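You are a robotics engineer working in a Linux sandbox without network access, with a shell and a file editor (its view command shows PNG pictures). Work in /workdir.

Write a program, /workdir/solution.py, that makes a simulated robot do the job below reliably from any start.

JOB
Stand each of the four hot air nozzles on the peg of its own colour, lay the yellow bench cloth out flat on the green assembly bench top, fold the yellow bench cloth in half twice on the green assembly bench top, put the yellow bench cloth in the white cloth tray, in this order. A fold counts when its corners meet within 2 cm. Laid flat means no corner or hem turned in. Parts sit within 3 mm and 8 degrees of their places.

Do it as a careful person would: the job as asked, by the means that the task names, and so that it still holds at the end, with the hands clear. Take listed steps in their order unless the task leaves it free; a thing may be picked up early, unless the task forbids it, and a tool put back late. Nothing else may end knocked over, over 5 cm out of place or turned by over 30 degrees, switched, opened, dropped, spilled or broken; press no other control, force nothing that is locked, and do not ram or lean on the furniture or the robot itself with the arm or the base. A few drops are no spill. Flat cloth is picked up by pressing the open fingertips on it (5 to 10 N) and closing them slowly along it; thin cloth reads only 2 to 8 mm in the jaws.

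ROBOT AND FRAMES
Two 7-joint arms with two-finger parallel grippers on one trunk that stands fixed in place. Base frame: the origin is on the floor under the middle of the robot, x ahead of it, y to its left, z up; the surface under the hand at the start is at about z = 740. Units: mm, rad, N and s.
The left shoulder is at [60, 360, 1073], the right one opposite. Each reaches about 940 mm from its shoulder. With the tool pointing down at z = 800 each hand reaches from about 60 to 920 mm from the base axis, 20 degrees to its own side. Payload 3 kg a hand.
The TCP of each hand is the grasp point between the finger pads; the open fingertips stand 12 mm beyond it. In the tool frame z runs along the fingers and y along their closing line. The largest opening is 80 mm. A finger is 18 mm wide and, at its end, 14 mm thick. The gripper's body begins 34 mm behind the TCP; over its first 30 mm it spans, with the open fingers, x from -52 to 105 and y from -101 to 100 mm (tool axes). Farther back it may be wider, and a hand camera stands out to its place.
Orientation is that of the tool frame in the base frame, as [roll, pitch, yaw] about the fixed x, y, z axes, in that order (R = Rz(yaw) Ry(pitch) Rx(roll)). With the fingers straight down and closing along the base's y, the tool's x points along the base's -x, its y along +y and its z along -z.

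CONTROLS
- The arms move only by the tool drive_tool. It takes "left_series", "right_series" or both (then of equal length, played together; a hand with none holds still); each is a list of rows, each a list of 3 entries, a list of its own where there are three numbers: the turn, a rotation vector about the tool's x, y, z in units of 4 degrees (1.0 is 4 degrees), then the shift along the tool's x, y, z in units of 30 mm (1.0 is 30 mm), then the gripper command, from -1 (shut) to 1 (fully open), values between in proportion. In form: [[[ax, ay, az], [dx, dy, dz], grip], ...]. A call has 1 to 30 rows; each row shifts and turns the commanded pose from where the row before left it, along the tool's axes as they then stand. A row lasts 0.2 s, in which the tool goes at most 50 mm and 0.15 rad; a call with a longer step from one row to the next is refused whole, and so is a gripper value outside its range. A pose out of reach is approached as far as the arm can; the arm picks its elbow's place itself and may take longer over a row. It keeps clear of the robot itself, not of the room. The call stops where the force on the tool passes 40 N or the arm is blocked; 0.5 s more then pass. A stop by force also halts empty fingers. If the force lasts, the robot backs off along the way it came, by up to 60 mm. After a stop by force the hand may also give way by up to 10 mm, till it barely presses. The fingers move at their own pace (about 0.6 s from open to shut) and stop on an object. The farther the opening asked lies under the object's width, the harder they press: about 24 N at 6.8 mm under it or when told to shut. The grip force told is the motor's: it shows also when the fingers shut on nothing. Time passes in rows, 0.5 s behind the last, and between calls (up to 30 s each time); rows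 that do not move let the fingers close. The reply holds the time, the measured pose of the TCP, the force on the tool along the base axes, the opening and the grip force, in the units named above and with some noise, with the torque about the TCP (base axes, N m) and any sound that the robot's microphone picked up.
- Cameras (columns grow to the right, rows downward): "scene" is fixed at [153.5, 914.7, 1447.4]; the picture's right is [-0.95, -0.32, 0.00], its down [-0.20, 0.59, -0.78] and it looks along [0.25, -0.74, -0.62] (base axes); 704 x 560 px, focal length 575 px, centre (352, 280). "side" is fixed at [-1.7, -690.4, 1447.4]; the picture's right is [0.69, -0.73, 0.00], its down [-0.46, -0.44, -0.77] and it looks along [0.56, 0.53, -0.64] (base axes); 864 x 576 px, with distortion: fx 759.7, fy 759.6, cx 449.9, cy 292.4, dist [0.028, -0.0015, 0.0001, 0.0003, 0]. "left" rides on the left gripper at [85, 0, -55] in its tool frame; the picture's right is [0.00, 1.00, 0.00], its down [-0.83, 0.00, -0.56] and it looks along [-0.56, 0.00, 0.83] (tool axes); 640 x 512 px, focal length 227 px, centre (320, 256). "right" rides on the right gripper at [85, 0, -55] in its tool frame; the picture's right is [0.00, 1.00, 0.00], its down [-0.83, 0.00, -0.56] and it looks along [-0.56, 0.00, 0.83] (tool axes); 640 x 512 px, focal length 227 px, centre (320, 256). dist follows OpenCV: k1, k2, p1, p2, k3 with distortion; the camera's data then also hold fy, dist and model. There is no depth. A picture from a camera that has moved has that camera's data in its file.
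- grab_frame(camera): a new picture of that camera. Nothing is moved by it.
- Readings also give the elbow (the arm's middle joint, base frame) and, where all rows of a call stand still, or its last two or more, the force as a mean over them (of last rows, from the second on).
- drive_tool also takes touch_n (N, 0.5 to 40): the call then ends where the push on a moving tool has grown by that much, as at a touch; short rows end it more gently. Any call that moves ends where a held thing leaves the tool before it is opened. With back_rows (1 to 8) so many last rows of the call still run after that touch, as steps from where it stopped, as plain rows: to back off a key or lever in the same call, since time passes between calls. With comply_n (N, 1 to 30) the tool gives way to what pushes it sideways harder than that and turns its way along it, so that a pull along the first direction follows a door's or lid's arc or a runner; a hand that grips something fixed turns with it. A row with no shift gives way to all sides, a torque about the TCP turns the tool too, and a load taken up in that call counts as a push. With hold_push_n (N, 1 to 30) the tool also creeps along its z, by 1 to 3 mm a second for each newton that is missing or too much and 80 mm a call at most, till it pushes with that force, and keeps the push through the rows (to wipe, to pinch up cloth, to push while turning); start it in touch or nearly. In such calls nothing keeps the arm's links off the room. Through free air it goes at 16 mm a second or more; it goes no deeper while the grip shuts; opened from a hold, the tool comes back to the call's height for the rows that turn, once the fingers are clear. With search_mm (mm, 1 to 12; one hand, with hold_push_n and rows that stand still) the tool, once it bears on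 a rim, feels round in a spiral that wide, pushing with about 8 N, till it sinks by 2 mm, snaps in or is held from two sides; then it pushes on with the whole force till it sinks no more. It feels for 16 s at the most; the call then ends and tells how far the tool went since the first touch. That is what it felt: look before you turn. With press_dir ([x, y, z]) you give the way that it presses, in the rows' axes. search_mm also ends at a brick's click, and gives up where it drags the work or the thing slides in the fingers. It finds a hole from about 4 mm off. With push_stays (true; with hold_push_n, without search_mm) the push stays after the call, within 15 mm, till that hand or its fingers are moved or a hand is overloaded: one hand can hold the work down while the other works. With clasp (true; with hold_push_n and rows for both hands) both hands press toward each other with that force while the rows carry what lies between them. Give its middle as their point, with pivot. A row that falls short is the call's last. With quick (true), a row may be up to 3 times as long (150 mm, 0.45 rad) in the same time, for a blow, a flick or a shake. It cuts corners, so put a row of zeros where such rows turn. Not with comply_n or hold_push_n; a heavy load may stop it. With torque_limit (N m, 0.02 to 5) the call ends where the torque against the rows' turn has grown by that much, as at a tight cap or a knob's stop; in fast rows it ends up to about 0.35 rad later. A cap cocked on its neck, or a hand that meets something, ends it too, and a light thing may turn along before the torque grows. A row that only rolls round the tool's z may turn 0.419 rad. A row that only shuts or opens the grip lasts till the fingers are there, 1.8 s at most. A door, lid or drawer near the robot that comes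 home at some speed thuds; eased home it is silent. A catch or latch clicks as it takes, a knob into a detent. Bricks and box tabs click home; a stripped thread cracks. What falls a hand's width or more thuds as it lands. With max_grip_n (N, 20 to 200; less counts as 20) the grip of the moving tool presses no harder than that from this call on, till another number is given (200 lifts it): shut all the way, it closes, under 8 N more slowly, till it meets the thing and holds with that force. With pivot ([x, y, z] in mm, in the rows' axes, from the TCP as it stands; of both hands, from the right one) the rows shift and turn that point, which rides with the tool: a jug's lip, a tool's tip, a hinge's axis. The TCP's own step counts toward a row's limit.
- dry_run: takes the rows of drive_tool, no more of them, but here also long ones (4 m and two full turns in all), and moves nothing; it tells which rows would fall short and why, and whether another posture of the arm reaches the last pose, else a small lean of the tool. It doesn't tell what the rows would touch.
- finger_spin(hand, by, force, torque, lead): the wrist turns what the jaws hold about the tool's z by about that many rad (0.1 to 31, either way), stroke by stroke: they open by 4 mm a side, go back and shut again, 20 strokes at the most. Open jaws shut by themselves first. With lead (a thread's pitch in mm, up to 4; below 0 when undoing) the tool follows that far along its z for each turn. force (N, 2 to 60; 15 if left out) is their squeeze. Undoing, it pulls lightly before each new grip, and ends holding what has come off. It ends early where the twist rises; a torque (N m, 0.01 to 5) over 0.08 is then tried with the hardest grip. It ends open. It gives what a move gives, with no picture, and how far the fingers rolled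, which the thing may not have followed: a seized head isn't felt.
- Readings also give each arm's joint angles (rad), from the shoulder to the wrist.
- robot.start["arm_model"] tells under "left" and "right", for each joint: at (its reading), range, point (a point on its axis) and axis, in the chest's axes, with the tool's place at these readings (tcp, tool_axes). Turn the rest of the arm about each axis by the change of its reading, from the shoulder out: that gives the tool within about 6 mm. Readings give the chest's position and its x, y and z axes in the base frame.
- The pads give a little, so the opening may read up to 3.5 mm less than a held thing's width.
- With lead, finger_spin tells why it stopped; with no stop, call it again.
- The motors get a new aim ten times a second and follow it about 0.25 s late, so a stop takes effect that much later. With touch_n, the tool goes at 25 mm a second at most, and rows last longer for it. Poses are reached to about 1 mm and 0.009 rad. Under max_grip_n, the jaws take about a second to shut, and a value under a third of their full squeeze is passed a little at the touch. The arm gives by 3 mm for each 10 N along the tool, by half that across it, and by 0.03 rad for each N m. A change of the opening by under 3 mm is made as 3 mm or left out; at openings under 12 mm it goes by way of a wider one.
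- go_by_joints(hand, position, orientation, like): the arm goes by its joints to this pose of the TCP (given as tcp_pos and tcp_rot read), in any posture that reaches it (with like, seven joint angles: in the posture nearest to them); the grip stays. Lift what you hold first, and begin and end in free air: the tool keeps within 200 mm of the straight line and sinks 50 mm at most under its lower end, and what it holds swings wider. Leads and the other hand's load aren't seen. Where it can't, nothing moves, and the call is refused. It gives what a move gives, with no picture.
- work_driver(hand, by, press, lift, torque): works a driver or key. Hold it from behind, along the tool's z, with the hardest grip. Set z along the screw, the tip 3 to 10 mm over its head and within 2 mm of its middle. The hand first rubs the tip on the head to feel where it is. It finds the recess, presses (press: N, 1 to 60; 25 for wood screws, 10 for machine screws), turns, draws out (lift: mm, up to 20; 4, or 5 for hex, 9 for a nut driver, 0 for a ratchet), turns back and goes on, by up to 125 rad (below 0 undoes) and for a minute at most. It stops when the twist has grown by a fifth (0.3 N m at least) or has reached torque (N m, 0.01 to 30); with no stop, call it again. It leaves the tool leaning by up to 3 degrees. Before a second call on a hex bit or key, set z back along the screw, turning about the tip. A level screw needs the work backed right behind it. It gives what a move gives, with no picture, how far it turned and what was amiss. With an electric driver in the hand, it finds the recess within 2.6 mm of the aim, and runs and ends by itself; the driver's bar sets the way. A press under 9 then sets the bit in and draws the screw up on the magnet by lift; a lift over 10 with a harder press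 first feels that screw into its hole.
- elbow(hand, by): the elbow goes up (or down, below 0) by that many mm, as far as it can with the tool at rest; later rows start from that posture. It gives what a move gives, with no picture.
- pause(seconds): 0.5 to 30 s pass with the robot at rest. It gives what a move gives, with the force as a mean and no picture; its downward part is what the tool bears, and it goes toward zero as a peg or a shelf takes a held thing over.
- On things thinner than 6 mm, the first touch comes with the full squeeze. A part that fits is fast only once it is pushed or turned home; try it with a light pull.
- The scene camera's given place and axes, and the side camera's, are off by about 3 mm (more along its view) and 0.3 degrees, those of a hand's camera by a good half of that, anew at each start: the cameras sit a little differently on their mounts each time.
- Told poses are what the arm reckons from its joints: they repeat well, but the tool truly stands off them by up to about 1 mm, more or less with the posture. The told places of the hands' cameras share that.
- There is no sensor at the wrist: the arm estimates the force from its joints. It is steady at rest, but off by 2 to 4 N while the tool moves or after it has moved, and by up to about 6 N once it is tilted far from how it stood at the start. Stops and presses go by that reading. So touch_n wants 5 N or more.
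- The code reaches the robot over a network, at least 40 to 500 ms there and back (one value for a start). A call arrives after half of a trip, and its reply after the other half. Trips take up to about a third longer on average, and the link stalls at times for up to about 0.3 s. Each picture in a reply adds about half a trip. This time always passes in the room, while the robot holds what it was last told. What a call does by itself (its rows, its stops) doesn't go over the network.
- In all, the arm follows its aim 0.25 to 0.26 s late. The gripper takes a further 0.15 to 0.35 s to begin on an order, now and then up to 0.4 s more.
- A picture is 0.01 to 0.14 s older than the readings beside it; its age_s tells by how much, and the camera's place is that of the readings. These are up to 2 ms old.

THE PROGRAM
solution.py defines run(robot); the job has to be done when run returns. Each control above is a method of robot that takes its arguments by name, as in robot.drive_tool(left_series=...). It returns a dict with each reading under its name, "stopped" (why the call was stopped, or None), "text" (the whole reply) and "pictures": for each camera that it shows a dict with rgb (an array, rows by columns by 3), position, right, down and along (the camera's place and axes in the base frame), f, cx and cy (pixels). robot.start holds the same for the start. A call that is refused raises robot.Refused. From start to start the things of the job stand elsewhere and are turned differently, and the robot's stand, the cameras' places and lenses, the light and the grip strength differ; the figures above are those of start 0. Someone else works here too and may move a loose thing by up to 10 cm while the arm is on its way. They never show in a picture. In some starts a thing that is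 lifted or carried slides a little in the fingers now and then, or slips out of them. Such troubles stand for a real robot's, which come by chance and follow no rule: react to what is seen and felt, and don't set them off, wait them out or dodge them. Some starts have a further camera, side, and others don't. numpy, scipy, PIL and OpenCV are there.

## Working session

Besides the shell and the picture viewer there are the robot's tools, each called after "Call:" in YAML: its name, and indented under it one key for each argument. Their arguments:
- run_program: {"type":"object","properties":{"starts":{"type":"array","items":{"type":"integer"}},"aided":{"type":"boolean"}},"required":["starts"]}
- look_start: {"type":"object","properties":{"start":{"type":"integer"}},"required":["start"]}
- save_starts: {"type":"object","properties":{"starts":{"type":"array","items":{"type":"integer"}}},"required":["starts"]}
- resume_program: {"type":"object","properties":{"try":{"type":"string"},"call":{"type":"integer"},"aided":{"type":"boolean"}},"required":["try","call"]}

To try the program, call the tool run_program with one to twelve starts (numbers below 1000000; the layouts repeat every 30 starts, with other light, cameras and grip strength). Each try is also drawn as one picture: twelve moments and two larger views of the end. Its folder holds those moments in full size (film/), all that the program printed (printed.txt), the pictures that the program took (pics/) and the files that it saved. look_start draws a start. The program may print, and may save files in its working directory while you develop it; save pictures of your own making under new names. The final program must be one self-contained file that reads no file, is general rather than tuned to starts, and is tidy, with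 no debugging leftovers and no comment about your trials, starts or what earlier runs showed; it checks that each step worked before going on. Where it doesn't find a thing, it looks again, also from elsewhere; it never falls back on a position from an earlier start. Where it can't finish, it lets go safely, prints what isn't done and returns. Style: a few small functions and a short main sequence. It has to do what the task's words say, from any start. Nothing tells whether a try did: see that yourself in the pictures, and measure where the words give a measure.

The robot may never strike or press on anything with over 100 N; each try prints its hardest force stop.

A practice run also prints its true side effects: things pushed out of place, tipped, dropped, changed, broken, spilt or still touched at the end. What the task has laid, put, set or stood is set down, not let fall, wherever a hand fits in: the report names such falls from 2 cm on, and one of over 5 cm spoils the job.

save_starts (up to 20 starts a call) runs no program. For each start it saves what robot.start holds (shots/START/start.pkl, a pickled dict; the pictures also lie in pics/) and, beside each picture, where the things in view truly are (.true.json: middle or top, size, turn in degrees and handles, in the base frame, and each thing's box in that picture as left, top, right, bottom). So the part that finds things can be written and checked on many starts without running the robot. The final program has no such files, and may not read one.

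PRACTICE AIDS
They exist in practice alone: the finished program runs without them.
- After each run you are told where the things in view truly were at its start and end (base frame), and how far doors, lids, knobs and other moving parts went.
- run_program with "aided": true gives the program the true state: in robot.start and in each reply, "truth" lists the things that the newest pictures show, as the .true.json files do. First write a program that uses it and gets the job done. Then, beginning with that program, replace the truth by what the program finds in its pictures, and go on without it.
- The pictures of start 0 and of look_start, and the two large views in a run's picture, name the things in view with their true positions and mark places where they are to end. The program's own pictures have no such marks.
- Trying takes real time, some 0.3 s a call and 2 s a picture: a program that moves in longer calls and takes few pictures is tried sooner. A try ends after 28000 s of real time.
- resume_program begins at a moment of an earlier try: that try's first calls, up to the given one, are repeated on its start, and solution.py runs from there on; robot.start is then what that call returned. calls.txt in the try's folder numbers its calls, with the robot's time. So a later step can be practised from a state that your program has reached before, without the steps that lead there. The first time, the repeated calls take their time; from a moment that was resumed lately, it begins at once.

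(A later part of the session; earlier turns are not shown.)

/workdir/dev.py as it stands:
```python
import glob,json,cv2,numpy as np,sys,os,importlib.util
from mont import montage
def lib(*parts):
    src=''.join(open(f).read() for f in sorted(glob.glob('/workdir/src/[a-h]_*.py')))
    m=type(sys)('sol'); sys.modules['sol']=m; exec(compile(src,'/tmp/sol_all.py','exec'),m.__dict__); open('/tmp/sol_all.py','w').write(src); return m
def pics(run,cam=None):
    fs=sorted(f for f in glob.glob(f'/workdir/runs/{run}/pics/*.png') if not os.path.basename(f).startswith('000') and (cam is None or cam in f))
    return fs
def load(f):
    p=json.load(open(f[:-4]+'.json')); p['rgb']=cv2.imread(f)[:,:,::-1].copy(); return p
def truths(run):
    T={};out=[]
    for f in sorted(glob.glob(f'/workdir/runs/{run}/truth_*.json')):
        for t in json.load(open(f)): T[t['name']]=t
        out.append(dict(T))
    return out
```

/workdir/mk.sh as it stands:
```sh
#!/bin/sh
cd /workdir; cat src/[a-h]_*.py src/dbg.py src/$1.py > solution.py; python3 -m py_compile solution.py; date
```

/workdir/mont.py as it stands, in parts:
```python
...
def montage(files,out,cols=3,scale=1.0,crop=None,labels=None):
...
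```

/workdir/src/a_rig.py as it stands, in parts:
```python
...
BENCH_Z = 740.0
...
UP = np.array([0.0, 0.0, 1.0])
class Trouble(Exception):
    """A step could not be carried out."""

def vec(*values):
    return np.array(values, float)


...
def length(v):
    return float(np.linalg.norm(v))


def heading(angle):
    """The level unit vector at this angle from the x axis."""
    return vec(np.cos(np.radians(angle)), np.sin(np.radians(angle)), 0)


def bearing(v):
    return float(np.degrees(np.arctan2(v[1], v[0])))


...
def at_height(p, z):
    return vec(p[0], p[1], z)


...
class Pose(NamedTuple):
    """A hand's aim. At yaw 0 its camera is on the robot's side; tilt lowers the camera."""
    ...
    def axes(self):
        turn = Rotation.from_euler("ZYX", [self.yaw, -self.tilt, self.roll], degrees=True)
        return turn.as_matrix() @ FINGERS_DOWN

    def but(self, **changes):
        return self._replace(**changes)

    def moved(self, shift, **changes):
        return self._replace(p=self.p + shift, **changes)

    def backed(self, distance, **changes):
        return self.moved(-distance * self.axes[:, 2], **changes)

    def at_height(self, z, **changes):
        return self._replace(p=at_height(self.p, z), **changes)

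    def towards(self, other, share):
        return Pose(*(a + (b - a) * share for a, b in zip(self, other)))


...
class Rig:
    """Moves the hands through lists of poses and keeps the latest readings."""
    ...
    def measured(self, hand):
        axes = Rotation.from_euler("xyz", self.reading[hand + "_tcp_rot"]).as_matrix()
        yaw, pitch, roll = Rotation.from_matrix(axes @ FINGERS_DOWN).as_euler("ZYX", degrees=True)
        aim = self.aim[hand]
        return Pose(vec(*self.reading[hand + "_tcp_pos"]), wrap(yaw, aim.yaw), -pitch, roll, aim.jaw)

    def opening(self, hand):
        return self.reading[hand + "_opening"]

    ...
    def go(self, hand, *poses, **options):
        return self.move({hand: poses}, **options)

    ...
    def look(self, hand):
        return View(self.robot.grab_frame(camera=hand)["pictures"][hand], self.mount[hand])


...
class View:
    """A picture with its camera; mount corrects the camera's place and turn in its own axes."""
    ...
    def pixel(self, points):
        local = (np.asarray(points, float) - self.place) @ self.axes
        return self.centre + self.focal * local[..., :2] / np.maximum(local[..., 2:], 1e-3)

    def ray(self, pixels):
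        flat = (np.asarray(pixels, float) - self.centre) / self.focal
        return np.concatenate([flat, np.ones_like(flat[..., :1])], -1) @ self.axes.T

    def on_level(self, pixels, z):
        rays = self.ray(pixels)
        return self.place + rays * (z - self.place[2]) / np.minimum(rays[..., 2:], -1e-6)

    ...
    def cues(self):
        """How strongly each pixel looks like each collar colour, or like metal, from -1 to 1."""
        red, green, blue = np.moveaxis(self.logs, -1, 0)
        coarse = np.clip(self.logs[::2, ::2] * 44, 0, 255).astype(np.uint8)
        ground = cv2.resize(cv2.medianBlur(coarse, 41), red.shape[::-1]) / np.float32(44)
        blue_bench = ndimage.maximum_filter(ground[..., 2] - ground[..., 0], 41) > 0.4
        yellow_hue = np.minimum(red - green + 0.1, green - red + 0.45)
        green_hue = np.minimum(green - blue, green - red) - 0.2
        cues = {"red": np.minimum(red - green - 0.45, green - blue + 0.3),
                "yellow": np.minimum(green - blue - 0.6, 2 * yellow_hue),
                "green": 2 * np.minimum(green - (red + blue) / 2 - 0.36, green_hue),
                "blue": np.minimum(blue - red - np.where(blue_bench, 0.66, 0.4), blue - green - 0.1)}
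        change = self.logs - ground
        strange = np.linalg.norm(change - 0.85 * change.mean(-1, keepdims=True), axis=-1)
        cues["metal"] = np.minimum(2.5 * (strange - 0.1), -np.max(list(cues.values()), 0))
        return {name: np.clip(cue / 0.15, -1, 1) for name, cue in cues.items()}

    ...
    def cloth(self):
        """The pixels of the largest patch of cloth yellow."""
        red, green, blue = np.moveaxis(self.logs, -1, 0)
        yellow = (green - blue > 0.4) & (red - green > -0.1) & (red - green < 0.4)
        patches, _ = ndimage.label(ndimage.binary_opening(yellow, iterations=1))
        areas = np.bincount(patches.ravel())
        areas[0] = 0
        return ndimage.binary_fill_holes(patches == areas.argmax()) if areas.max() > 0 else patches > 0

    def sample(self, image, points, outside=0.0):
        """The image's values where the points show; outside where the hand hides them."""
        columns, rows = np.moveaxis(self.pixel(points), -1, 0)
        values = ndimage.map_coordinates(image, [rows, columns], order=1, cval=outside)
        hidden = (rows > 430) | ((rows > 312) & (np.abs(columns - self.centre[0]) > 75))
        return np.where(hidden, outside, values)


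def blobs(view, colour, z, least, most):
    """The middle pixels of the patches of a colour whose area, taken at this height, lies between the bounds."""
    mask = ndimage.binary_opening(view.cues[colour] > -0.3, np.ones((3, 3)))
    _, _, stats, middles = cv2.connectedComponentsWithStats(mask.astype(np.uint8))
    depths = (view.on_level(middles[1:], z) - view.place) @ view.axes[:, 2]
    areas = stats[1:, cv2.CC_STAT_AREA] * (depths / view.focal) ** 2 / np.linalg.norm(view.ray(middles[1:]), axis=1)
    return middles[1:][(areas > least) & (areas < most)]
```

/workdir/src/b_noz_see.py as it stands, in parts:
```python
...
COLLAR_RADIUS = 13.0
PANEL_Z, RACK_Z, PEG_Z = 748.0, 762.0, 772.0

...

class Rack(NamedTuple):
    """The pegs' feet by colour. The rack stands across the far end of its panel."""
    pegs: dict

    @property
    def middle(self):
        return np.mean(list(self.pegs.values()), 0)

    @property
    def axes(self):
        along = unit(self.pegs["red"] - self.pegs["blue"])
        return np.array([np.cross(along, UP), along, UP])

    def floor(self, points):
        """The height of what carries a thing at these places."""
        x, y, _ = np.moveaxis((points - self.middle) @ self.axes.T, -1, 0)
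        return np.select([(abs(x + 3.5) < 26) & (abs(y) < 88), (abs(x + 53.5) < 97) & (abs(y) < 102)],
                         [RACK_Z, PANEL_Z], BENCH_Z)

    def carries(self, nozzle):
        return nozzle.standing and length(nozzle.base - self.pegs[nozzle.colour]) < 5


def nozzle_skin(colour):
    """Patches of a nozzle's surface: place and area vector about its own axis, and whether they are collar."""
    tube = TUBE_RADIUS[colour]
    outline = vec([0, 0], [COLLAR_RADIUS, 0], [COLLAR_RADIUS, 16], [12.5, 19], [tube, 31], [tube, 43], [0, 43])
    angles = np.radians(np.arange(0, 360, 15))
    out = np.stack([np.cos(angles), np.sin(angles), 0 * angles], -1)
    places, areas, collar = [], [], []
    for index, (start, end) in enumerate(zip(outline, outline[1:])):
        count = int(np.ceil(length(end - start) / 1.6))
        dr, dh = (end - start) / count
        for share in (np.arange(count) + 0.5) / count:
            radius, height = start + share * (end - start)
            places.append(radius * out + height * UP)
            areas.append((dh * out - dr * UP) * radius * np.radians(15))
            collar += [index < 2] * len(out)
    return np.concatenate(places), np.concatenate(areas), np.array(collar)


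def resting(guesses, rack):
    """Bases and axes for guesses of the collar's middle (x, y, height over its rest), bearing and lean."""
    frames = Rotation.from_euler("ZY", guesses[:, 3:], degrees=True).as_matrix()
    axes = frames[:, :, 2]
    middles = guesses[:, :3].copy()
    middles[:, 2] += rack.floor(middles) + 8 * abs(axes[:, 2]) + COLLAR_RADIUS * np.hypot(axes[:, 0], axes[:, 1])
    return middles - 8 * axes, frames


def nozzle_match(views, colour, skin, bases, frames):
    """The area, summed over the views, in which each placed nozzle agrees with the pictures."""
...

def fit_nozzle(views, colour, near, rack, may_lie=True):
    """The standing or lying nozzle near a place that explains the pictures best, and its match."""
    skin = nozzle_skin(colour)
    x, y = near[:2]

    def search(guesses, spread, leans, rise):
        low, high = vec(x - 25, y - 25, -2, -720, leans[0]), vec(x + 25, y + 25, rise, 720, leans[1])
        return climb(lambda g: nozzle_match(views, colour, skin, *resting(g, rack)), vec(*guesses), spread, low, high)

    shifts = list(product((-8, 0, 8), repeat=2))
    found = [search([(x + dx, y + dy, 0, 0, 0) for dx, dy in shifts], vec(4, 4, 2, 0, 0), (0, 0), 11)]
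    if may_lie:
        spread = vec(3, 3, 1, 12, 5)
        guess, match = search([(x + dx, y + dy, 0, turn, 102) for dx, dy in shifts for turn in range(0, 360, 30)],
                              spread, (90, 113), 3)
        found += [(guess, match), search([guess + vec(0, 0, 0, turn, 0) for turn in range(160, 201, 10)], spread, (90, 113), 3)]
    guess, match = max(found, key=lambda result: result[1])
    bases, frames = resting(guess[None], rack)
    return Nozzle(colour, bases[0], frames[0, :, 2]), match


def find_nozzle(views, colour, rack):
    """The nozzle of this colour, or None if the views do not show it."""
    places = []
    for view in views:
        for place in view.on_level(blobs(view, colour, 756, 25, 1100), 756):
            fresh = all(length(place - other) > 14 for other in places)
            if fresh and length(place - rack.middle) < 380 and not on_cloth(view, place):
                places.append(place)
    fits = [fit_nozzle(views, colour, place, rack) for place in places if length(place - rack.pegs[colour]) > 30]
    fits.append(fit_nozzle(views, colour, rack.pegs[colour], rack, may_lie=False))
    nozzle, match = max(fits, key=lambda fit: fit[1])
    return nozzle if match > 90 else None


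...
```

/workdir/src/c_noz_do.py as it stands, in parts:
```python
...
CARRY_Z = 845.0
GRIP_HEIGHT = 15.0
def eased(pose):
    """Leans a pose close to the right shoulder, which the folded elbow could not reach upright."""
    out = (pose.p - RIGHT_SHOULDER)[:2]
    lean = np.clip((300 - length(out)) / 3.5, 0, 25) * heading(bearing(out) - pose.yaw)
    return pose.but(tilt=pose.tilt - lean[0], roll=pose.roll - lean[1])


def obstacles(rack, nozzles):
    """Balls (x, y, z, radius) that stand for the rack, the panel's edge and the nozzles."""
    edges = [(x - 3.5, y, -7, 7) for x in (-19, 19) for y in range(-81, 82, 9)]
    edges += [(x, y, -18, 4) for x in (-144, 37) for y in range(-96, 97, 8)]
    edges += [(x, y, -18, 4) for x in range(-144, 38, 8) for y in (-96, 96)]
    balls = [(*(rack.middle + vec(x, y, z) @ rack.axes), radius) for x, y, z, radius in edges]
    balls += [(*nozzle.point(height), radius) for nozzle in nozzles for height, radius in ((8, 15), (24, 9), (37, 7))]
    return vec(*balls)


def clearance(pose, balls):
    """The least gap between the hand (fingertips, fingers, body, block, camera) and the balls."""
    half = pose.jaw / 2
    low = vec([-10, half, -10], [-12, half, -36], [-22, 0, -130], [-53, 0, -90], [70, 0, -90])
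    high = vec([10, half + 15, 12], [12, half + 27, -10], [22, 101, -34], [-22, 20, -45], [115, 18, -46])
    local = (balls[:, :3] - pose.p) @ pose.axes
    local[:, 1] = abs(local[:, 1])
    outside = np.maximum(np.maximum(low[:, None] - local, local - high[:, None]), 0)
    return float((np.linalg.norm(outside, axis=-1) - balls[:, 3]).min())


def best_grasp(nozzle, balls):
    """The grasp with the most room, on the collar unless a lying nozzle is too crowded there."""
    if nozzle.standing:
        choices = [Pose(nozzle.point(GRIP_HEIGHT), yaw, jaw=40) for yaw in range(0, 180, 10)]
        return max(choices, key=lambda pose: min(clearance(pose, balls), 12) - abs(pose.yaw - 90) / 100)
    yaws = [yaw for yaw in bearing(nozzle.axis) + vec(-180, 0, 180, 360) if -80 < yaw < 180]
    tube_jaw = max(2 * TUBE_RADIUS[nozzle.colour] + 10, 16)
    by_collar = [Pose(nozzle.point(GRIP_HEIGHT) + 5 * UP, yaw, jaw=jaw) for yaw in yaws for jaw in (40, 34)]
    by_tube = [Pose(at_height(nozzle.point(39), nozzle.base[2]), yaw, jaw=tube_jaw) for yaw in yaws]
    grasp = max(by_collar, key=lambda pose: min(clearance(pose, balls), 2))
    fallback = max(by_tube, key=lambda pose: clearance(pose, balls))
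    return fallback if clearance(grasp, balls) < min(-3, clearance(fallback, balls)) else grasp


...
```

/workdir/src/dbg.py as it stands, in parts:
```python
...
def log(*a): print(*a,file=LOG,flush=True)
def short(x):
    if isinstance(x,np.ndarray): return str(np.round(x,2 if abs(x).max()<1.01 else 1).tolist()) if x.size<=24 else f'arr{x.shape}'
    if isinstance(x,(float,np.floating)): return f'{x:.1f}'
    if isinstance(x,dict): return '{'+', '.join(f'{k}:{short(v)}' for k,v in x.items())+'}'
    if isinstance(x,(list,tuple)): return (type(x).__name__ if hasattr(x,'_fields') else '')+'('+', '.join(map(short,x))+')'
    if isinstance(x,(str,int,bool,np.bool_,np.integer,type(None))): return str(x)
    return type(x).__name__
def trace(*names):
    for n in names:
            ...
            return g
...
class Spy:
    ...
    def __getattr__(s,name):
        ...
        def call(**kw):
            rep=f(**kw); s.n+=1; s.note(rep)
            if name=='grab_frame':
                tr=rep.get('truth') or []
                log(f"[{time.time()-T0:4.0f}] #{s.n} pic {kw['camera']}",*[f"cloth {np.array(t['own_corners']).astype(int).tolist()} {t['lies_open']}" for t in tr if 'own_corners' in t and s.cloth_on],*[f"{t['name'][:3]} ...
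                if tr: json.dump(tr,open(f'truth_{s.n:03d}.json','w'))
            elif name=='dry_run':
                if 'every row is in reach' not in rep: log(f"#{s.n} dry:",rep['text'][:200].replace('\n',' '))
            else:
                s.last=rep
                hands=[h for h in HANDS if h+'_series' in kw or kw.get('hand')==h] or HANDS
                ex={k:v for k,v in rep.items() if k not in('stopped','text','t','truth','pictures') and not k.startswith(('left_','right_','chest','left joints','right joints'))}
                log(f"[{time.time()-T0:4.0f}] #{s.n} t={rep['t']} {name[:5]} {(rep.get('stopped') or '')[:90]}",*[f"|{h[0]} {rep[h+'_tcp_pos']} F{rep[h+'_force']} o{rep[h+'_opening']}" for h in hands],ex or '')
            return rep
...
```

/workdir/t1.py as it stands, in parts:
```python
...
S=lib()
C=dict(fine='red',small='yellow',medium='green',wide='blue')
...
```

```bash
cd /workdir; python3 - <<'E'
s=open('src/a_rig.py').read()
s=s.replace('''                "yellow": np.minimum(green - blue - 0.6, 2 * yellow_hue),''','''                "yellow": np.minimum(green - blue - 0.6, 2 * yellow_hue) - 9 * ndimage.maximum_filter(self.cloth, 5),''')
i=s.index('        """The pixels of the largest patch of cloth yellow."""'); j=s.index('    def sample')
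s=s[:i]+'''        """The pixels of the patches of cloth yellow that are much larger than a nozzle."""
        red, green, blue = np.moveaxis(self.logs, -1, 0)
        yellow = (green - blue > 0.42) & (green - blue < 1.15) & (red - green > -0.08) & (red - green < 0.42)
        patches, _ = ndimage.label(ndimage.binary_opening(yellow, np.ones((3, 3))))
        least = 2500 * (self.focal / (self.place[2] - BENCH_Z)) ** 2
        return ndimage.binary_fill_holes(yellow & (np.bincount(patches.ravel()) > least)[patches] & (patches > 0))

'''+s[j:]
open('src/a_rig.py','w').write(s)
E
python3 - <<'E'
from t1 import *
from scipy.optimize import least_squares
Cs=('blue','green','yellow','red')
for s in (1,3,10,13,18,25):
    run=f'014_start{s}'; fs=pics(run,'right'); T=truths(run)[-1]; rack=np.array(T['nozzle rack']['centre'])
    P=[load(f) for f in fs[1:4]]; U=[]
    for p in P:
        v=S.View(p); u=[]
        for i,c in enumerate(Cs):
            e=v.pixel(rack+[-17,(i-1.5)*44,0]); bl=S.blobs(v,c,760,15,120)
            m=min(bl,key=lambda b:np.linalg.norm(b-e)) if len(bl) else e*np.nan; u.append(m if np.linalg.norm(m-e)<10 else e*np.nan)
        U.append(u)
    U=np.array(U)
    def res(q):
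        X=q[6:].reshape(4,3)
        return np.nan_to_num(np.r_[np.concatenate([(S.View(p,q[:6]).pixel(X)-u).ravel() for p,u in zip(P,U)])/0.4,q[:3]/1.5,q[3:6]/0.15,(X[:,2]-760.3)/0.2])
    r=least_squares(res,np.r_[np.zeros(6),np.array([rack+[-17,(i-1.5)*44,0] for i in range(4)]).ravel()])
    print(s,np.isnan(U[...,0]).sum(),'mount',r.x[:6].round(2),'dots',(r.x[6:].reshape(4,3)-rack).round(1).tolist(),'rms',np.sqrt((r.fun[:24]**2).mean())*0.4)
E
```

```text
1 2 mount [ 0.98 -0.91 -0.13  0.01  0.06  0.04] dots [[-17.4, -65.8, 0.3], [-17.3, -22.2, 0.3], [-17.1, 21.2, 0.3], [-17.1, 64.6, 0.3]] rms 0.07567580520569228
3 2 mount [-0.26  0.55  0.64  0.09 -0.05 -0.04] dots [[-18.1, -64.9, 0.3], [-18.1, -20.7, 0.3], [-18.0, 23.2, 0.3], [-18.3, 67.3, 0.3]] rms 0.21947910398010173
10 2 mount [-1.24  0.8   0.53  0.   -0.02  0.02] dots [[-18.4, -65.0, 0.3], [-18.3, -21.0, 0.3], [-18.3, 23.0, 0.3], [-18.4, 67.2, 0.3]] rms 0.11942055991783836
13 0 mount [-0.82  1.09  1.09  0.04 -0.04 -0.01] dots [[-18.7, -67.0, 0.3], [-18.9, -22.7, 0.3], [-19.0, 21.6, 0.3], [-19.1, 65.8, 0.3]] rms 0.2088547767222469
18 3 mount [ 0.64 -0.72  0.38  0.09 -0.02 -0.03] dots [[-19.3, -64.4, 0.2], [-19.2, -20.8, 0.3], [-18.9, 22.8, 0.3], [-18.6, 66.4, 0.3]] rms 0.13537957687610866
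25 0 mount [ 0.39 -0.5  -0.05  0.02  0.02  0.02] dots [[-16.9, -64.1, 0.3], [-16.9, -21.0, 0.3], [-16.8, 22.0, 0.3], [-17.0, 64.9, 0.3]] rms 0.1195550667427489
```

```bash
cd /workdir; python3 - <<'E'
s=open('src/b_noz_see.py').read()
s=s.replace("PANEL_Z, RACK_Z, PEG_Z = 748.0, 762.0, 772.0","PANEL_Z, RACK_Z, PEG_Z = 748.0, 760.0, 772.0\nPEG_PITCH, DOT_TO_PEG = 44.0, 22.0")
i=s.index('class Rack'); j=s.index('def nozzle_skin')
s=s[:i]+'''class Rack(NamedTuple):
    """The middle of the row of pegs, and the bearing of the side that faces away from their colour dots."""
    x: float
    y: float
    turn: float

    def point(self, x, y, z=RACK_Z):
        return vec(self.x, self.y, z) + x * heading(self.turn) + y * heading(self.turn + 90)

    def peg(self, colour):
        return self.point(0, (list(TUBE_RADIUS).index(colour) - 1.5) * PEG_PITCH)

    def dot(self, colour):
        return self.peg(colour) - DOT_TO_PEG * heading(self.turn)

    def covers(self, points, margin=0.0):
        offsets = points - self.point(-4, 0)
        return (abs(offsets @ heading(self.turn)) < 26 + margin) & (abs(offsets @ heading(self.turn + 90)) < 88 + margin)

    def carries(self, nozzle):
        offset = nozzle.base - self.peg(nozzle.colour)
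        return nozzle.standing and length(offset[:2]) < 6 and offset[2] < 6


class Site(NamedTuple):
    """The rack as last seen, and as first seen across the far end of its panel."""
    rack: Rack
    panel: Rack

    def floor(self, points):
        """The height of what carries a thing at these places."""
        offsets = points - self.panel.point(-54, 0)
        on_panel = (abs(offsets @ heading(self.panel.turn)) < 98) & (abs(offsets @ heading(self.panel.turn + 90)) < 103)
        return np.select([self.rack.covers(points), on_panel], [RACK_Z, PANEL_Z], BENCH_Z)


'''+s[j:]
s=s.replace("def resting(guesses, rack)","def resting(guesses, site)").replace("rack.floor(middles)","site.floor(middles)").replace("def fit_nozzle(views, colour, near, rack,","def fit_nozzle(views, colour, near, site,").replace("resting(g, rack)","resting(g, site)").replace("resting(guess[None], rack)","resting(guess[None], site)")
s=s.replace("vec(4, 4, 2, 0, 0), (0, 0), 11)]","vec(4, 4, 2, 0, 0), (0, 0),\n                    12 if site.rack.covers(near) else 2)]")
s=s[:s.index('def find_nozzle')]+'''def is_bare(views, rack, colour):
    """Whether the coloured top of this peg shows."""
    top = at_height(rack.peg(colour), PEG_Z) + 4 * vec([1, 0, 0], [-1, 0, 0], [0, 1, 0], [0, -1, 0])
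    return sum(view.sample(view.cues[colour], top).mean() for view in views) > -0.3


def find_nozzle(views, colour, site):
    """The nozzle of this colour, or None if the views do not show it."""
    peg = site.rack.peg(colour)
    places = []
    for view in views:
        for place in view.on_level(blobs(view, colour, 756, 25, 1100), 756):
            if length(place - peg) < 420 and all(length(place - other) > 14 for other in places):
                places.append(place)
    fits = [fit_nozzle(views, colour, place, site) for place in places if length(place - peg) > 32]
    fits = [fit for fit in fits if length(fit[0].point(8) - peg) > 24]
    if not is_bare(views, site.rack, colour):
        fits.append(fit_nozzle(views, colour, peg, site, may_lie=False))
    nozzle, match = max(fits, key=lambda fit: fit[1], default=(None, 0))
    return nozzle if match > 100 else None


def dot_row(view):
    """The pixels of the rack's colour dots, by colour, if at least three show in their even row."""
    dots = [(rank, colour, pixel, view.on_level(pixel, RACK_Z))
            for rank, colour in enumerate(TUBE_RADIUS) for pixel in blobs(view, colour, RACK_Z, 15, 120)]
    rows = [{}]
    for (first, _, _, start), (second, _, _, end) in product(dots, repeat=2):
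        step = (end - start) / max(second - first, 1)
        if second > first and abs(length(step) - PEG_PITCH) < 2.5:
            rows.append({colour: pixel for rank, colour, pixel, place in dots
                         if length(start + (rank - first) * step - place) < 4})
    row = max(rows, key=len)
    return row if len(row) >= 3 else {}


def dot_misfit(rack, view, row):
    return np.concatenate([view.pixel(rack.dot(colour)) - pixel for colour, pixel in row.items()])


def find_rack(rig, near):
    """The rack and a view of it: first from close over the given place, then from higher up."""
    for shift in ((20, 0, 0), (-60, 0, 40), (60, 80, 40), (60, -80, 40), (-40, -90, 60), (-40, 90, 60), (0, 0, 120)):
        rig.go("right", eased(Pose(at_height(near, 900) + shift)))
        view = rig.look("right")
        if row := dot_row(view):
            middle = view.on_level(vec(*row.values()), RACK_Z).mean(0)
            return Rack(*least_squares(lambda v: dot_misfit(Rack(*v), view, row), [*middle[:2], 0]).x), view
    raise Trouble("the nozzle rack was not found")


def calibrate(rig, rack):
    """Finds the true seat of the right hand's camera from views all round the rack's dots."""
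    sights = []
    for yaw in (-60, 30, 120):
        rig.go("right", Pose(rack.point(-DOT_TO_PEG, 0, 880) - 25 * heading(yaw), yaw))
        view = rig.look("right")
        if row := dot_row(view):
            sights.append((view.picture, row))

    def misfit(values):
        seen = [dot_misfit(Rack(*values[6:]), View(picture, values[:6]), row) / 0.3 for picture, row in sights]
        return np.concatenate([*seen, values[:3] / 1.5, values[3:6] / 0.15])

    fit = least_squares(misfit, [0] * 6 + list(rack), loss="soft_l1")
    if np.abs(fit.fun).max() < 10:
        rig.mount["right"] = fit.x[:6]


def survey(rig, site):
    """The site and its nozzles as they are now. Adds views from other sides while a nozzle is missing."""
    rack, view = find_rack(rig, site.rack.point(0, 0))
    site, views = site._replace(rack=rack), [view]
    for x, y, z, yaw in ((-90, -70, 930, 90), (-20, 0, 940, 180), (80, -40, 960, 120), (-130, 0, 960, 0),
                         (-60, 60, 980, -70), (0, -60, 1060, 60)):
        rig.go("right", eased(Pose(site.panel.point(x, y, z), yaw, 3)))
        views.append(rig.look("right"))
        if len(views) > 2:
            nozzles = [find_nozzle(views[-3:], colour, site) for colour in TUBE_RADIUS]
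            if all(nozzles):
                break
    return site, [nozzle for nozzle in nozzles if nozzle]
'''
open('src/b_noz_see.py','w').write(s)

s=open('src/c_noz_do.py').read()
i=s.index('def obstacles'); j=s.index('def clearance')
s=s[:i]+'''def obstacles(site, nozzles):
    """Balls (x, y, z, radius) that stand for the rack, the panel's edge and the nozzles."""
    balls = [(*site.rack.point(x, y, RACK_Z - 7), 7) for x in (-23, 15) for y in range(-81, 82, 9)]
    balls += [(*site.panel.point(x, y, PANEL_Z - 4), 4) for x in (-145, 37) for y in range(-96, 97, 8)]
    balls += [(*site.panel.point(x, y, PANEL_Z - 4), 4) for x in range(-145, 38, 8) for y in (-96, 96)]
    balls += [(*nozzle.point(height), radius) for nozzle in nozzles for height, radius in ((8, 15), (24, 9), (37, 7))]
    return vec(*balls)


'''+s[j:]
s=s[:s.index('def best_grasp')]+'''def best_grasp(nozzle, site, balls):
    """The grasp with the most room, on the collar unless a lying nozzle is too crowded there."""
    floor = float(site.floor(nozzle.point(8)))
    if nozzle.standing:
        place = at_height(nozzle.base, max(nozzle.base[2] - 2, floor) + GRIP_HEIGHT)
        choices = [Pose(place, yaw, jaw=40) for yaw in range(0, 180, 10)]
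        return max(choices, key=lambda pose: min(clearance(pose, balls), 12) - abs(pose.yaw - 90) / 100)
    yaws = [yaw for yaw in bearing(nozzle.axis) + vec(-180, 0, 180, 360) if -80 < yaw < 180]
    tube_jaw = max(2 * TUBE_RADIUS[nozzle.colour] + 10, 16)
    by_collar = [Pose(at_height(nozzle.point(GRIP_HEIGHT), floor + 18), yaw, jaw=jaw) for yaw in yaws for jaw in (40, 34)]
    by_tube = [Pose(at_height(nozzle.point(39), floor + 14.5), yaw, jaw=tube_jaw) for yaw in yaws]
    grasp = max(by_collar, key=lambda pose: min(clearance(pose, balls), 2))
    fallback = max(by_tube, key=lambda pose: clearance(pose, balls))
    return fallback if clearance(grasp, balls) < min(-3, clearance(fallback, balls)) else grasp


def look_closely(rig, nozzle, yaw, site):
    """The nozzle as seen from nearby, from two sides; None if it is no longer there."""
    views = []
    for turn in (yaw + 80 if yaw < 110 else yaw - 80, yaw):
        rig.go("right", eased(Pose(at_height(nozzle.point(15), CARRY_Z), turn)))
        views.append(rig.look("right"))
    seen, _ = fit_nozzle(views, nozzle.colour, nozzle.point(8), site)
    skin, frame = nozzle_skin(seen.colour), Rotation.align_vectors(seen.axis, UP)[0].as_matrix()
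    there = nozzle_match(views[-1:], seen.colour, skin, seen.base[None], frame[None])[0] > 40
    peg_only = length(seen.point(8) - site.rack.peg(seen.colour)) < 24 and is_bare(views, site.rack, seen.colour)
    return seen if there and not peg_only else None


def shut(rig, hand):
    """Shuts the fingers where they are and returns the width that they hold."""
    closed = rig.aim[hand].but(jaw=0)
    rig.go(hand, closed, closed)
    return rig.opening(hand)


def carry(rig, *poses, **options):
    """Moves the right hand with what it holds, and tells if that has shifted in the fingers or left them."""
    width = rig.opening("right")
    rig.go("right", *(pose.but(jaw=0) for pose in poses), **options)
    if abs(rig.opening("right") - width) > 2:
        raise Slipped


def pick(rig, grasp):
    """Takes a nozzle and lifts it."""
    above = eased(grasp.at_height(CARRY_Z))
    rig.go("right", above, above.towards(grasp, 0.5).but(step=25))
    rig.go("right", grasp.but(step=5), touch_n=8)
    least = 22 if grasp.jaw > 30 else 2
    if rig.measured("right").p[2] > grasp.p[2] + 3 or not least < shut(rig, "right") < 29:
        let_go(rig, grasp.jaw)
        raise Slipped
    carry(rig, above.towards(grasp, 0.7).but(step=10), above.but(step=25))


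def let_go(rig, jaw=40):
    """Opens the right hand and takes it up out of the way."""
    pose = rig.aim["right"].but(jaw=jaw)
    rig.go("right", pose, pose, pose.backed(25, step=12), eased(Pose(at_height(pose.p, CARRY_Z + 20), pose.yaw, jaw=jaw)))


def free_place(site, balls):
    """A place on the bench beyond the panel with room to lean the hand both ways."""
    places = [Pose(site.panel.point(150, y, BENCH_Z + 18), 90, jaw=0) for y in (10, -30, 60, 110)]
    return max(places, key=lambda pose: min(20, *(clearance(pose.but(tilt=tilt), balls) for tilt in (-50, 0, 35))))


def lower_until_touch(rig, pose, start=20):
    """Comes down on to the pose from above; returns how far above it the held thing touched."""
    carry(rig, pose.moved(start * UP, step=25))
    carry(rig, pose.but(step=4), touch_n=7)
    return rig.measured("right").p[2] - pose.p[2]


def put_aside(rig, place):
    """Sets whatever the right hand still holds down at the free place."""
    if 2 < rig.opening("right") < 30 and rig.aim["right"].jaw == 0:
        rig.go("right", eased(rig.aim["right"].at_height(CARRY_Z + 25, step=20)), place.at_height(CARRY_Z + 25))
        rig.go("right", place.at_height(BENCH_Z + 60))
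        rig.go("right", place.at_height(BENCH_Z + 14, step=5), touch_n=7)
    let_go(rig)


def stand_up(rig, nozzle, grasp, site, place):
    """Lays the held nozzle down, takes it again leaning over its tip, and turns it on to its collar."""
    tip_ahead = nozzle.axis @ heading(grasp.yaw) > 0
    over_tip, over_collar = (-50, 35) if tip_ahead else (33, -52)
    shift = (nozzle.point(GRIP_HEIGHT) - grasp.p) @ heading(grasp.yaw) * heading(place.yaw)
    carry(rig, place.at_height(CARRY_Z))
    lower_until_touch(rig, place.at_height(BENCH_Z + grasp.p[2] - site.floor(nozzle.point(8))))
    loose = place.moved(shift, jaw=38)
    rig.go("right", rig.aim["right"].but(jaw=38), loose.but(step=8), loose.but(tilt=over_tip))
    if shut(rig, "right") > 22:
        turned = place.but(tilt=over_collar)
        carry(rig, rig.aim["right"].moved(25 * UP, step=15), turned.moved(25 * UP))
        lower_until_touch(rig, turned.at_height(BENCH_Z + 16), 14)
    let_go(rig, 46)


def put_on_peg(rig, colour, rack):
    """Slides the held nozzle on to its peg, feeling for the peg if the rim lands on it."""
    over = Pose(at_height(rack.peg(colour), CARRY_Z), rack.turn + 90)
    carry(rig, over)
    view = rig.look("right")
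    pegs = view.on_level(blobs(view, colour, PEG_Z - 6, 200, 520), PEG_Z - 6)
    pegs = [peg for peg in pegs if length((peg - over.p)[:2]) < 12]
    if not pegs:
        raise Slipped
    seat = over.but(p=at_height(pegs[0], RACK_Z + GRIP_HEIGHT))
    if 6 < lower_until_touch(rig, seat.moved(-2 * UP), 26) < 22:
        carry(rig, rig.aim["right"], rig.aim["right"], hold_push_n=10, search_mm=5)
    if rig.measured("right").p[2] > seat.p[2] + 6:
        raise Slipped
    let_go(rig, 38)


def rack_nozzles(rig):
    """Puts nozzles on their pegs, the standing ones first, until all four are seen seated."""
    rack, _ = find_rack(rig, vec(540, -330, 0))
    calibrate(rig, rack)
    site = Site(rack, rack)
    for _ in range(20):
        site, nozzles = survey(rig, site)
        loose = [nozzle for nozzle in nozzles if not site.rack.carries(nozzle)]
        if not loose and len(nozzles) < len(TUBE_RADIUS):
            raise Trouble("a nozzle was not found")
        if not loose:
            return site
        nozzle = max(loose, key=lambda nozzle: (nozzle.standing, nozzle.base[0]))
        balls = obstacles(site, [other for other in nozzles if other is not nozzle])
        nozzle = look_closely(rig, nozzle, best_grasp(nozzle, site, balls).yaw, site)
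        if nozzle is None or site.rack.carries(nozzle):
            continue
        grasp, place = best_grasp(nozzle, site, balls), free_place(site, balls)
        try:
            pick(rig, grasp)
            if nozzle.standing:
                put_on_peg(rig, nozzle.colour, site.rack)
            else:
                stand_up(rig, nozzle, grasp, site, place)
        except Slipped:
            put_aside(rig, place)
    raise Trouble("not all nozzles could be put on their pegs")
'''
open('src/c_noz_do.py','w').write(s)
s=open('src/a_rig.py').read()
s=s.replace('''def vec(*values)''','''class Slipped(Exception):
    """A grip missed or was lost; the step can be tried again."""


def vec(*values)''')
open('src/a_rig.py','w').write(s)
s=open('src/dbg.py').read()
s=s.replace("not in('stopped','text','t','truth','pictures') and not k.startswith((","not in('stopped','text','t','truth','pictures','stops so far') and not k.startswith(('stopped in',")
s=s.replace("{(rep.get('stopped') or '')[:90]}","{why(rep.get('stopped'))}")
s=s.replace("def short(x)","""def why(t):
    if not t: return ''
    for k,v in (('changed by as much','TOUCH'),('left the tool','LEFT-TOOL'),('passed its limit','FORCE-STOP'),('it sank','SANK')):
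        if k in t: return v+t[10:18]
    return t[:120]
def short(x)""")
open('src/dbg.py','w').write(s)
E
cat > t3.py <<'E'
from t1 import *
import re
def frames(run):
    """(view picture, truth) for each logged picture"""
    L=[l for l in open(f'runs/{run}/log.txt') if re.search(r'#\d+ pic',l)]
    fs=pics(run); T=truths(run)
    return fs,T
fit0=S.fit_nozzle; rec=[]
def fit1(*a,**k):
    r=fit0(*a,**k); rec.append(r); return r
S.fit_nozzle=fit1
for s in map(int,sys.argv[1:]):
    run=f'015_start{s}'; fs,T=frames(run); n=0
    P=[json.load(open(f[:-4]+'.json')) for f in fs]
    r0=T[0]['nozzle rack']['centre']; panel=S.Rack(r0[0]+4,r0[1],0)
    for k in range(len(fs)-1):
        if P[k]['position'][2]>980 and P[k+1]['position'][2]>960 and P[k]['along'][0]<-0.4 and P[k+1]['along'][1]>0.4:
            n+=1
            if n>6: break
            t=T[k+1]; r=t['nozzle rack']; turn=r['yaw']+90; c=np.array(r['centre'])+4*S.heading(turn)
            site=S.Site(S.Rack(c[0],c[1],turn),panel); V=[S.View(load(f)) for f in fs[k:k+2]]; out=[]
            for nm,col in C.items():
                rec.clear(); N=S.find_nozzle(V,col,site); tc=np.array(t[nm+' nozzle']['centre'])
                good=[m for q,m in rec if np.linalg.norm(q.point(21.5)-tc)<9]; bad=[m for q,m in rec if np.linalg.norm(q.point(21.5)-tc)>=9 and m>0]
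                ok=N is not None and np.linalg.norm(N.point(21.5)-tc)<9
                out.append(f"{'' if ok else '!!'}{col[:3]}{'P' if abs(tc[2]-781)<2 else 'S' if t[nm+' nozzle']['tilt']<5 else 'L'} {max(good,default=0):.0f}/{max(bad,default=0):.0f}")
            print(s,k,*out,sep='\t',flush=True)
E
(python3 t3.py 0 4 18 > /tmp/o1 &  python3 t3.py 21 28 1 > /tmp/o2; wait); cat /tmp/o1 /tmp/o2
```

```text
0	4	redS 444/0	yelS 337/0	greL 1303/0	bluS 314/0
0	8	redS 415/0	yelS 227/0	greL 1303/0	bluS 331/0
0	12	redS 440/0	yelS 250/0	greL 1292/0	bluS 332/0
0	16	redS 440/0	!!yelS 224/965	greL 1300/0	bluS 312/0
0	20	redS 447/0	yelS 236/0	greL 1301/0	bluS 315/0
0	24	redS 453/0	yelS 228/0	greL 1313/22	bluS 337/0
4	4	redS 416/0	!!yelS 71/316	greS 376/0	bluS 288/0
4	8	redS 455/0	!!yelS 326/348	greS 384/0	bluP 506/0
4	12	redP 598/0	!!yelS 326/336	greS 397/0	bluP 493/0
4	16	redP 605/0	yelS 315/310	greP 215/0	bluP 436/0
4	20	redP 615/0	yelS 327/254	greP 217/0	bluP 426/0
4	24	redP 649/0	yelS 341/242	greP 179/0	bluP 432/0
18	4	redL 941/0	yelL 785/338	greS 278/0	bluS 542/0
18	8	redL 949/0	yelL 790/331	greP 309/0	bluS 553/0
18	12	redL 939/0	yelL 844/332	greP 303/0	bluL 1150/0
18	16	redL 911/0	yelS 381/323	greP 296/0	bluL 1124/0
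18	20	redL 912/0	yelP 400/323	greP 249/0	bluL 1142/0
18	24	redL 934/0	yelP 439/0	greP 239/0	bluL 1155/0
21	4	redL 894/0	!!yelS 245/591	greS 281/0	bluL 1200/0
21	8	redL 896/0	!!yelS 240/348	greP 276/0	bluL 1182/0
21	12	redL 874/0	yelS 244/0	greP 248/0	bluL 1201/0
21	16	redL 886/0	yelP 432/0	greP 221/0	bluL 1193/0
21	20	!!redS 0/0	yelP 441/144	greP 245/0	bluL 1221/0
21	24	!!redS 0/0	yelP 405/158	greP 259/0	bluL 1199/0
28	4	redL 803/0	!!yelS 292/352	greS 383/0	bluS 479/0
28	8	redL 831/0	yelS 278/121	greS 390/0	bluS 482/0
28	12	redL 839/0	yelS 255/69	greP 318/0	bluS 503/0
28	16	redL 863/0	yelP 421/107	greP 255/0	bluS 497/0
28	20	redL 825/0	yelP 401/89	greP 209/0	bluP 479/0
28	24	redL 839/0	!!yelL 0/97	greP 193/0	bluP 457/0
1	4	redS 454/0	yelL 819/92	greL 1108/0	bluS 328/0
1	8	redS 486/0	yelL 846/88	greL 1130/0	bluP 468/0
1	12	redP 567/0	yelL 839/88	greL 1136/0	bluP 461/0
1	16	redP 566/0	yelS 373/218	greL 1112/0	bluP 454/0
1	20	redP 538/0	yelP 412/89	greL 1118/0	bluP 448/0
1	24	redP 535/0	yelP 445/89	greS 454/0	bluP 451/0
```

```bash
cd /workdir; cat > t4.py <<'E'
from t1 import *
ims=[]
for s,k in ((0,16),(4,8),(21,4),(18,4)):
    run=f'015_start{s}'; fs=pics(run); T=truths(run)
    for f in fs[k:k+2]:
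        v=S.View(load(f)); im=v.rgb[:,:,::-1].copy(); im[v.cloth]=im[v.cloth]//2+np.uint8([100,0,0]); im[v.cues['yellow']>-0.3]=(255,0,255); ims.append(im[:440])
montage(ims,'view/a.png',4,0.75)
E
python3 t4.py
```

```text
(no output)
```

View /workdir/view/a.png

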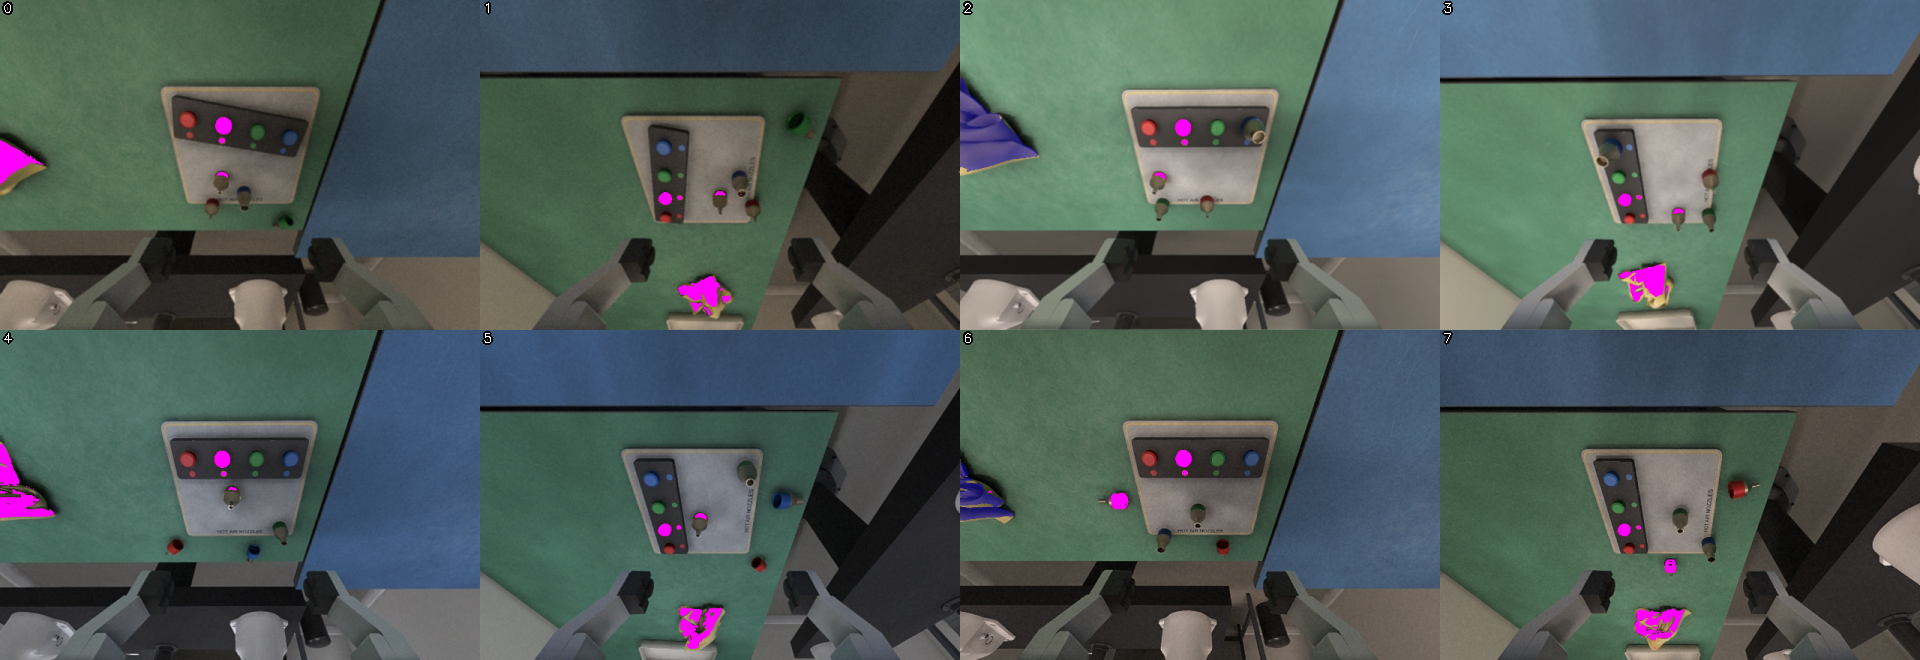

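```bash
cd /workdir; python3 - <<'E'
s=open('src/a_rig.py').read()
i=s.index('        """The pixels of the patches of cloth yellow'); j=s.index('    def sample')
s=s[:i]+'''        """The pixels of the patches of cloth yellow that are larger than a nozzle or run out of the picture."""
        red, green, blue = np.moveaxis(self.logs, -1, 0)
        yellow = (green - blue > 0.42) & (green - blue < 1.15) & (red - green > -0.08) & (red - green < 0.42)
        core = ndimage.binary_opening(yellow, np.ones((3, 3)))
        _, patches, stats, middles = cv2.connectedComponentsWithStats(core.astype(np.uint8))
        left, top, width, _, pixels = stats.T
        large = (self.area(middles, pixels, BENCH_Z + 15) > 1300) | (left == 0) | (top == 0) | (left + width == red.shape[1])
        return ndimage.binary_fill_holes(core & large[patches])

    def area(self, middles, pixels, z):
        """The area, square to the line of sight, of patches of so many pixels that lie at this height."""
        depths = (self.on_level(middles, z) - self.place) @ self.axes[:, 2]
        return pixels * (depths / self.focal) ** 2 / np.linalg.norm(self.ray(middles), axis=-1)

'''+s[j:]
i=s.index('    depths = (view.on_level(middles[1:]'); j=s.index('    return middles[1:][')
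s=s[:i]+'''    areas = view.area(middles[1:], stats[1:, cv2.CC_STAT_AREA], z)
'''+s[j:]
open('src/a_rig.py','w').write(s)
E
(python3 t3.py 0 4 18 > /tmp/o1 &  python3 t3.py 21 28 1 > /tmp/o2; wait); cat /tmp/o1 /tmp/o2 | cut -f1,2,4 | tr '\n' '|'; python3 - <<'E'
from t1 import *
run='015_start21'; fs=pics(run); T=truths(run)
print(T[21]['fine nozzle'])
E
```

```text
0	4	yelS 337/0|0	8	yelS 227/0|0	12	yelS 250/0|0	16	yelS 224/0|0	20	yelS 236/0|0	24	yelS 228/0|4	4	!!yelS 71/0|4	8	yelS 326/0|4	12	yelS 326/0|4	16	yelS 315/0|4	20	yelS 327/0|4	24	yelS 341/0|18	4	yelL 785/0|18	8	yelL 790/0|18	12	yelL 844/0|18	16	yelS 381/0|18	20	yelP 400/0|18	24	yelP 439/0|21	4	yelS 245/0|21	8	yelS 240/0|21	12	yelS 244/0|21	16	yelP 432/0|21	20	yelP 441/116|21	24	yelP 405/158|28	4	yelS 292/0|28	8	yelS 278/195|28	12	yelS 255/201|28	16	yelP 421/194|28	20	yelP 401/208|28	24	!!yelL 0/206|1	4	yelL 819/92|1	8	yelL 846/88|1	12	yelL 839/88|1	16	yelS 373/235|1	20	yelP 412/89|1	24	yelP 445/89|{'name': 'fine nozzle', 'centre': [747.0, -197.0, 761.0], 'size': [26.0, 26.0, 43.0], 'yaw': -36.0, 'tilt': 0, 'foot_top_z': [740.0, 783.0]}
```

```bash
cd /workdir; sed -i 's/            print(s,k,\*out,sep=.\\t.,flush=True)/            print(s,k,*out,sep="\\t",flush=True)/' t3.py; sed -i 's/^                ok=N is not None/                [print("   false",q.point(8).round(),q.standing,round(m)) for q,m in rec if np.linalg.norm(q.point(21.5)-tc)>=9 and m>60]\n&/' t3.py; (python3 t3.py 1 > /tmp/o1 &  python3 t3.py 21 > /tmp/o2; wait); grep false /tmp/o1 /tmp/o2
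```

```text
/tmp/o1:   false [472.  62. 755.] False 92
/tmp/o1:   false [472.  61. 755.] False 88
/tmp/o1:   false [471.  61. 755.] False 88
/tmp/o1:   false [472.  62. 755.] False 88
/tmp/o1:   false [509.  88. 751.] False 227
/tmp/o1:   false [504.  89. 751.] False 235
/tmp/o1:   false [471.  63. 754.] False 89
/tmp/o1:   false [471.  62. 755.] False 89
/tmp/o2:   false [ 758. -233.  751.] False 116
/tmp/o2:   false [ 752. -233.  753.] False 158
```

```bash
cd /workdir; sed -i 's/ & (green - blue < 1.15) & (red - green > -0.08) & (red - green < 0.42)/ \& (red - green > -0.08) \& (red - green < 0.5)/; s/maximum_filter(self.cloth, 5)/maximum_filter(self.cloth, 9)/' src/a_rig.py; (python3 t3.py 1 18 > /tmp/o1 &  python3 t3.py 21 14 > /tmp/o2; wait); cat /tmp/o1 /tmp/o2 | cut -f1,2,4 | tr '\n' '|'
cat > src/x2.py <<'E'
trace('find_rack','find_nozzle','look_closely','best_grasp','lower_until_touch','put_aside')
def run(robot):
    spy=Spy(robot); spy.noz_on=True; rig=Rig(spy)
    rig.go('left',Pose(vec(520,300,1060),0,-25))
    try: rack_nozzles(rig); print('done')
    except Trouble as e: print('trouble',e)
    except Exception: print(traceback.format_exc())
E
./mk.sh x2
```

```text
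   false [471.  62. 755.] False 83|1	4	yelL 819/83|   false [472.  62. 755.] False 80|1	8	yelL 846/80|   false [471.  61. 755.] False 80|1	12	yelL 839/80|   false [471.  63. 754.] False 80|1	16	yelS 373/80|   false [471.  63. 754.] False 83|1	20	yelP 412/83|   false [471.  63. 754.] False 78|1	24	yelP 445/78|18	4	yelL 785/0|18	8	yelL 790/0|18	12	yelL 844/0|18	16	yelS 381/0|18	20	yelP 400/0|18	24	yelP 439/0|21	4	yelS 245/0|21	8	yelS 240/0|21	12	yelS 244/0|21	16	yelP 432/0|21	20	yelP 441/0|21	24	yelP 405/0|   false [582.  69. 754.] False 87|14	4	yelL 694/0|14	8	yelL 684/0|   false [ 410. -263.  752.] False 965|   false [586.  68. 753.] False 107|14	12	yelL 730/0|14	16	yelS 392/0|   false [ 410. -263.  753.] False 1003|14	20	yelP 492/0|14	24	yelP 526/47|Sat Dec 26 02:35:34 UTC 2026
```

```bash
cd /workdir; sed -i 's/return nozzle if match > 100 else None/return nozzle if match > 120 else None/' src/b_noz_see.py; ./mk.sh x2
```

```text
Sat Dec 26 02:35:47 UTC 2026
```

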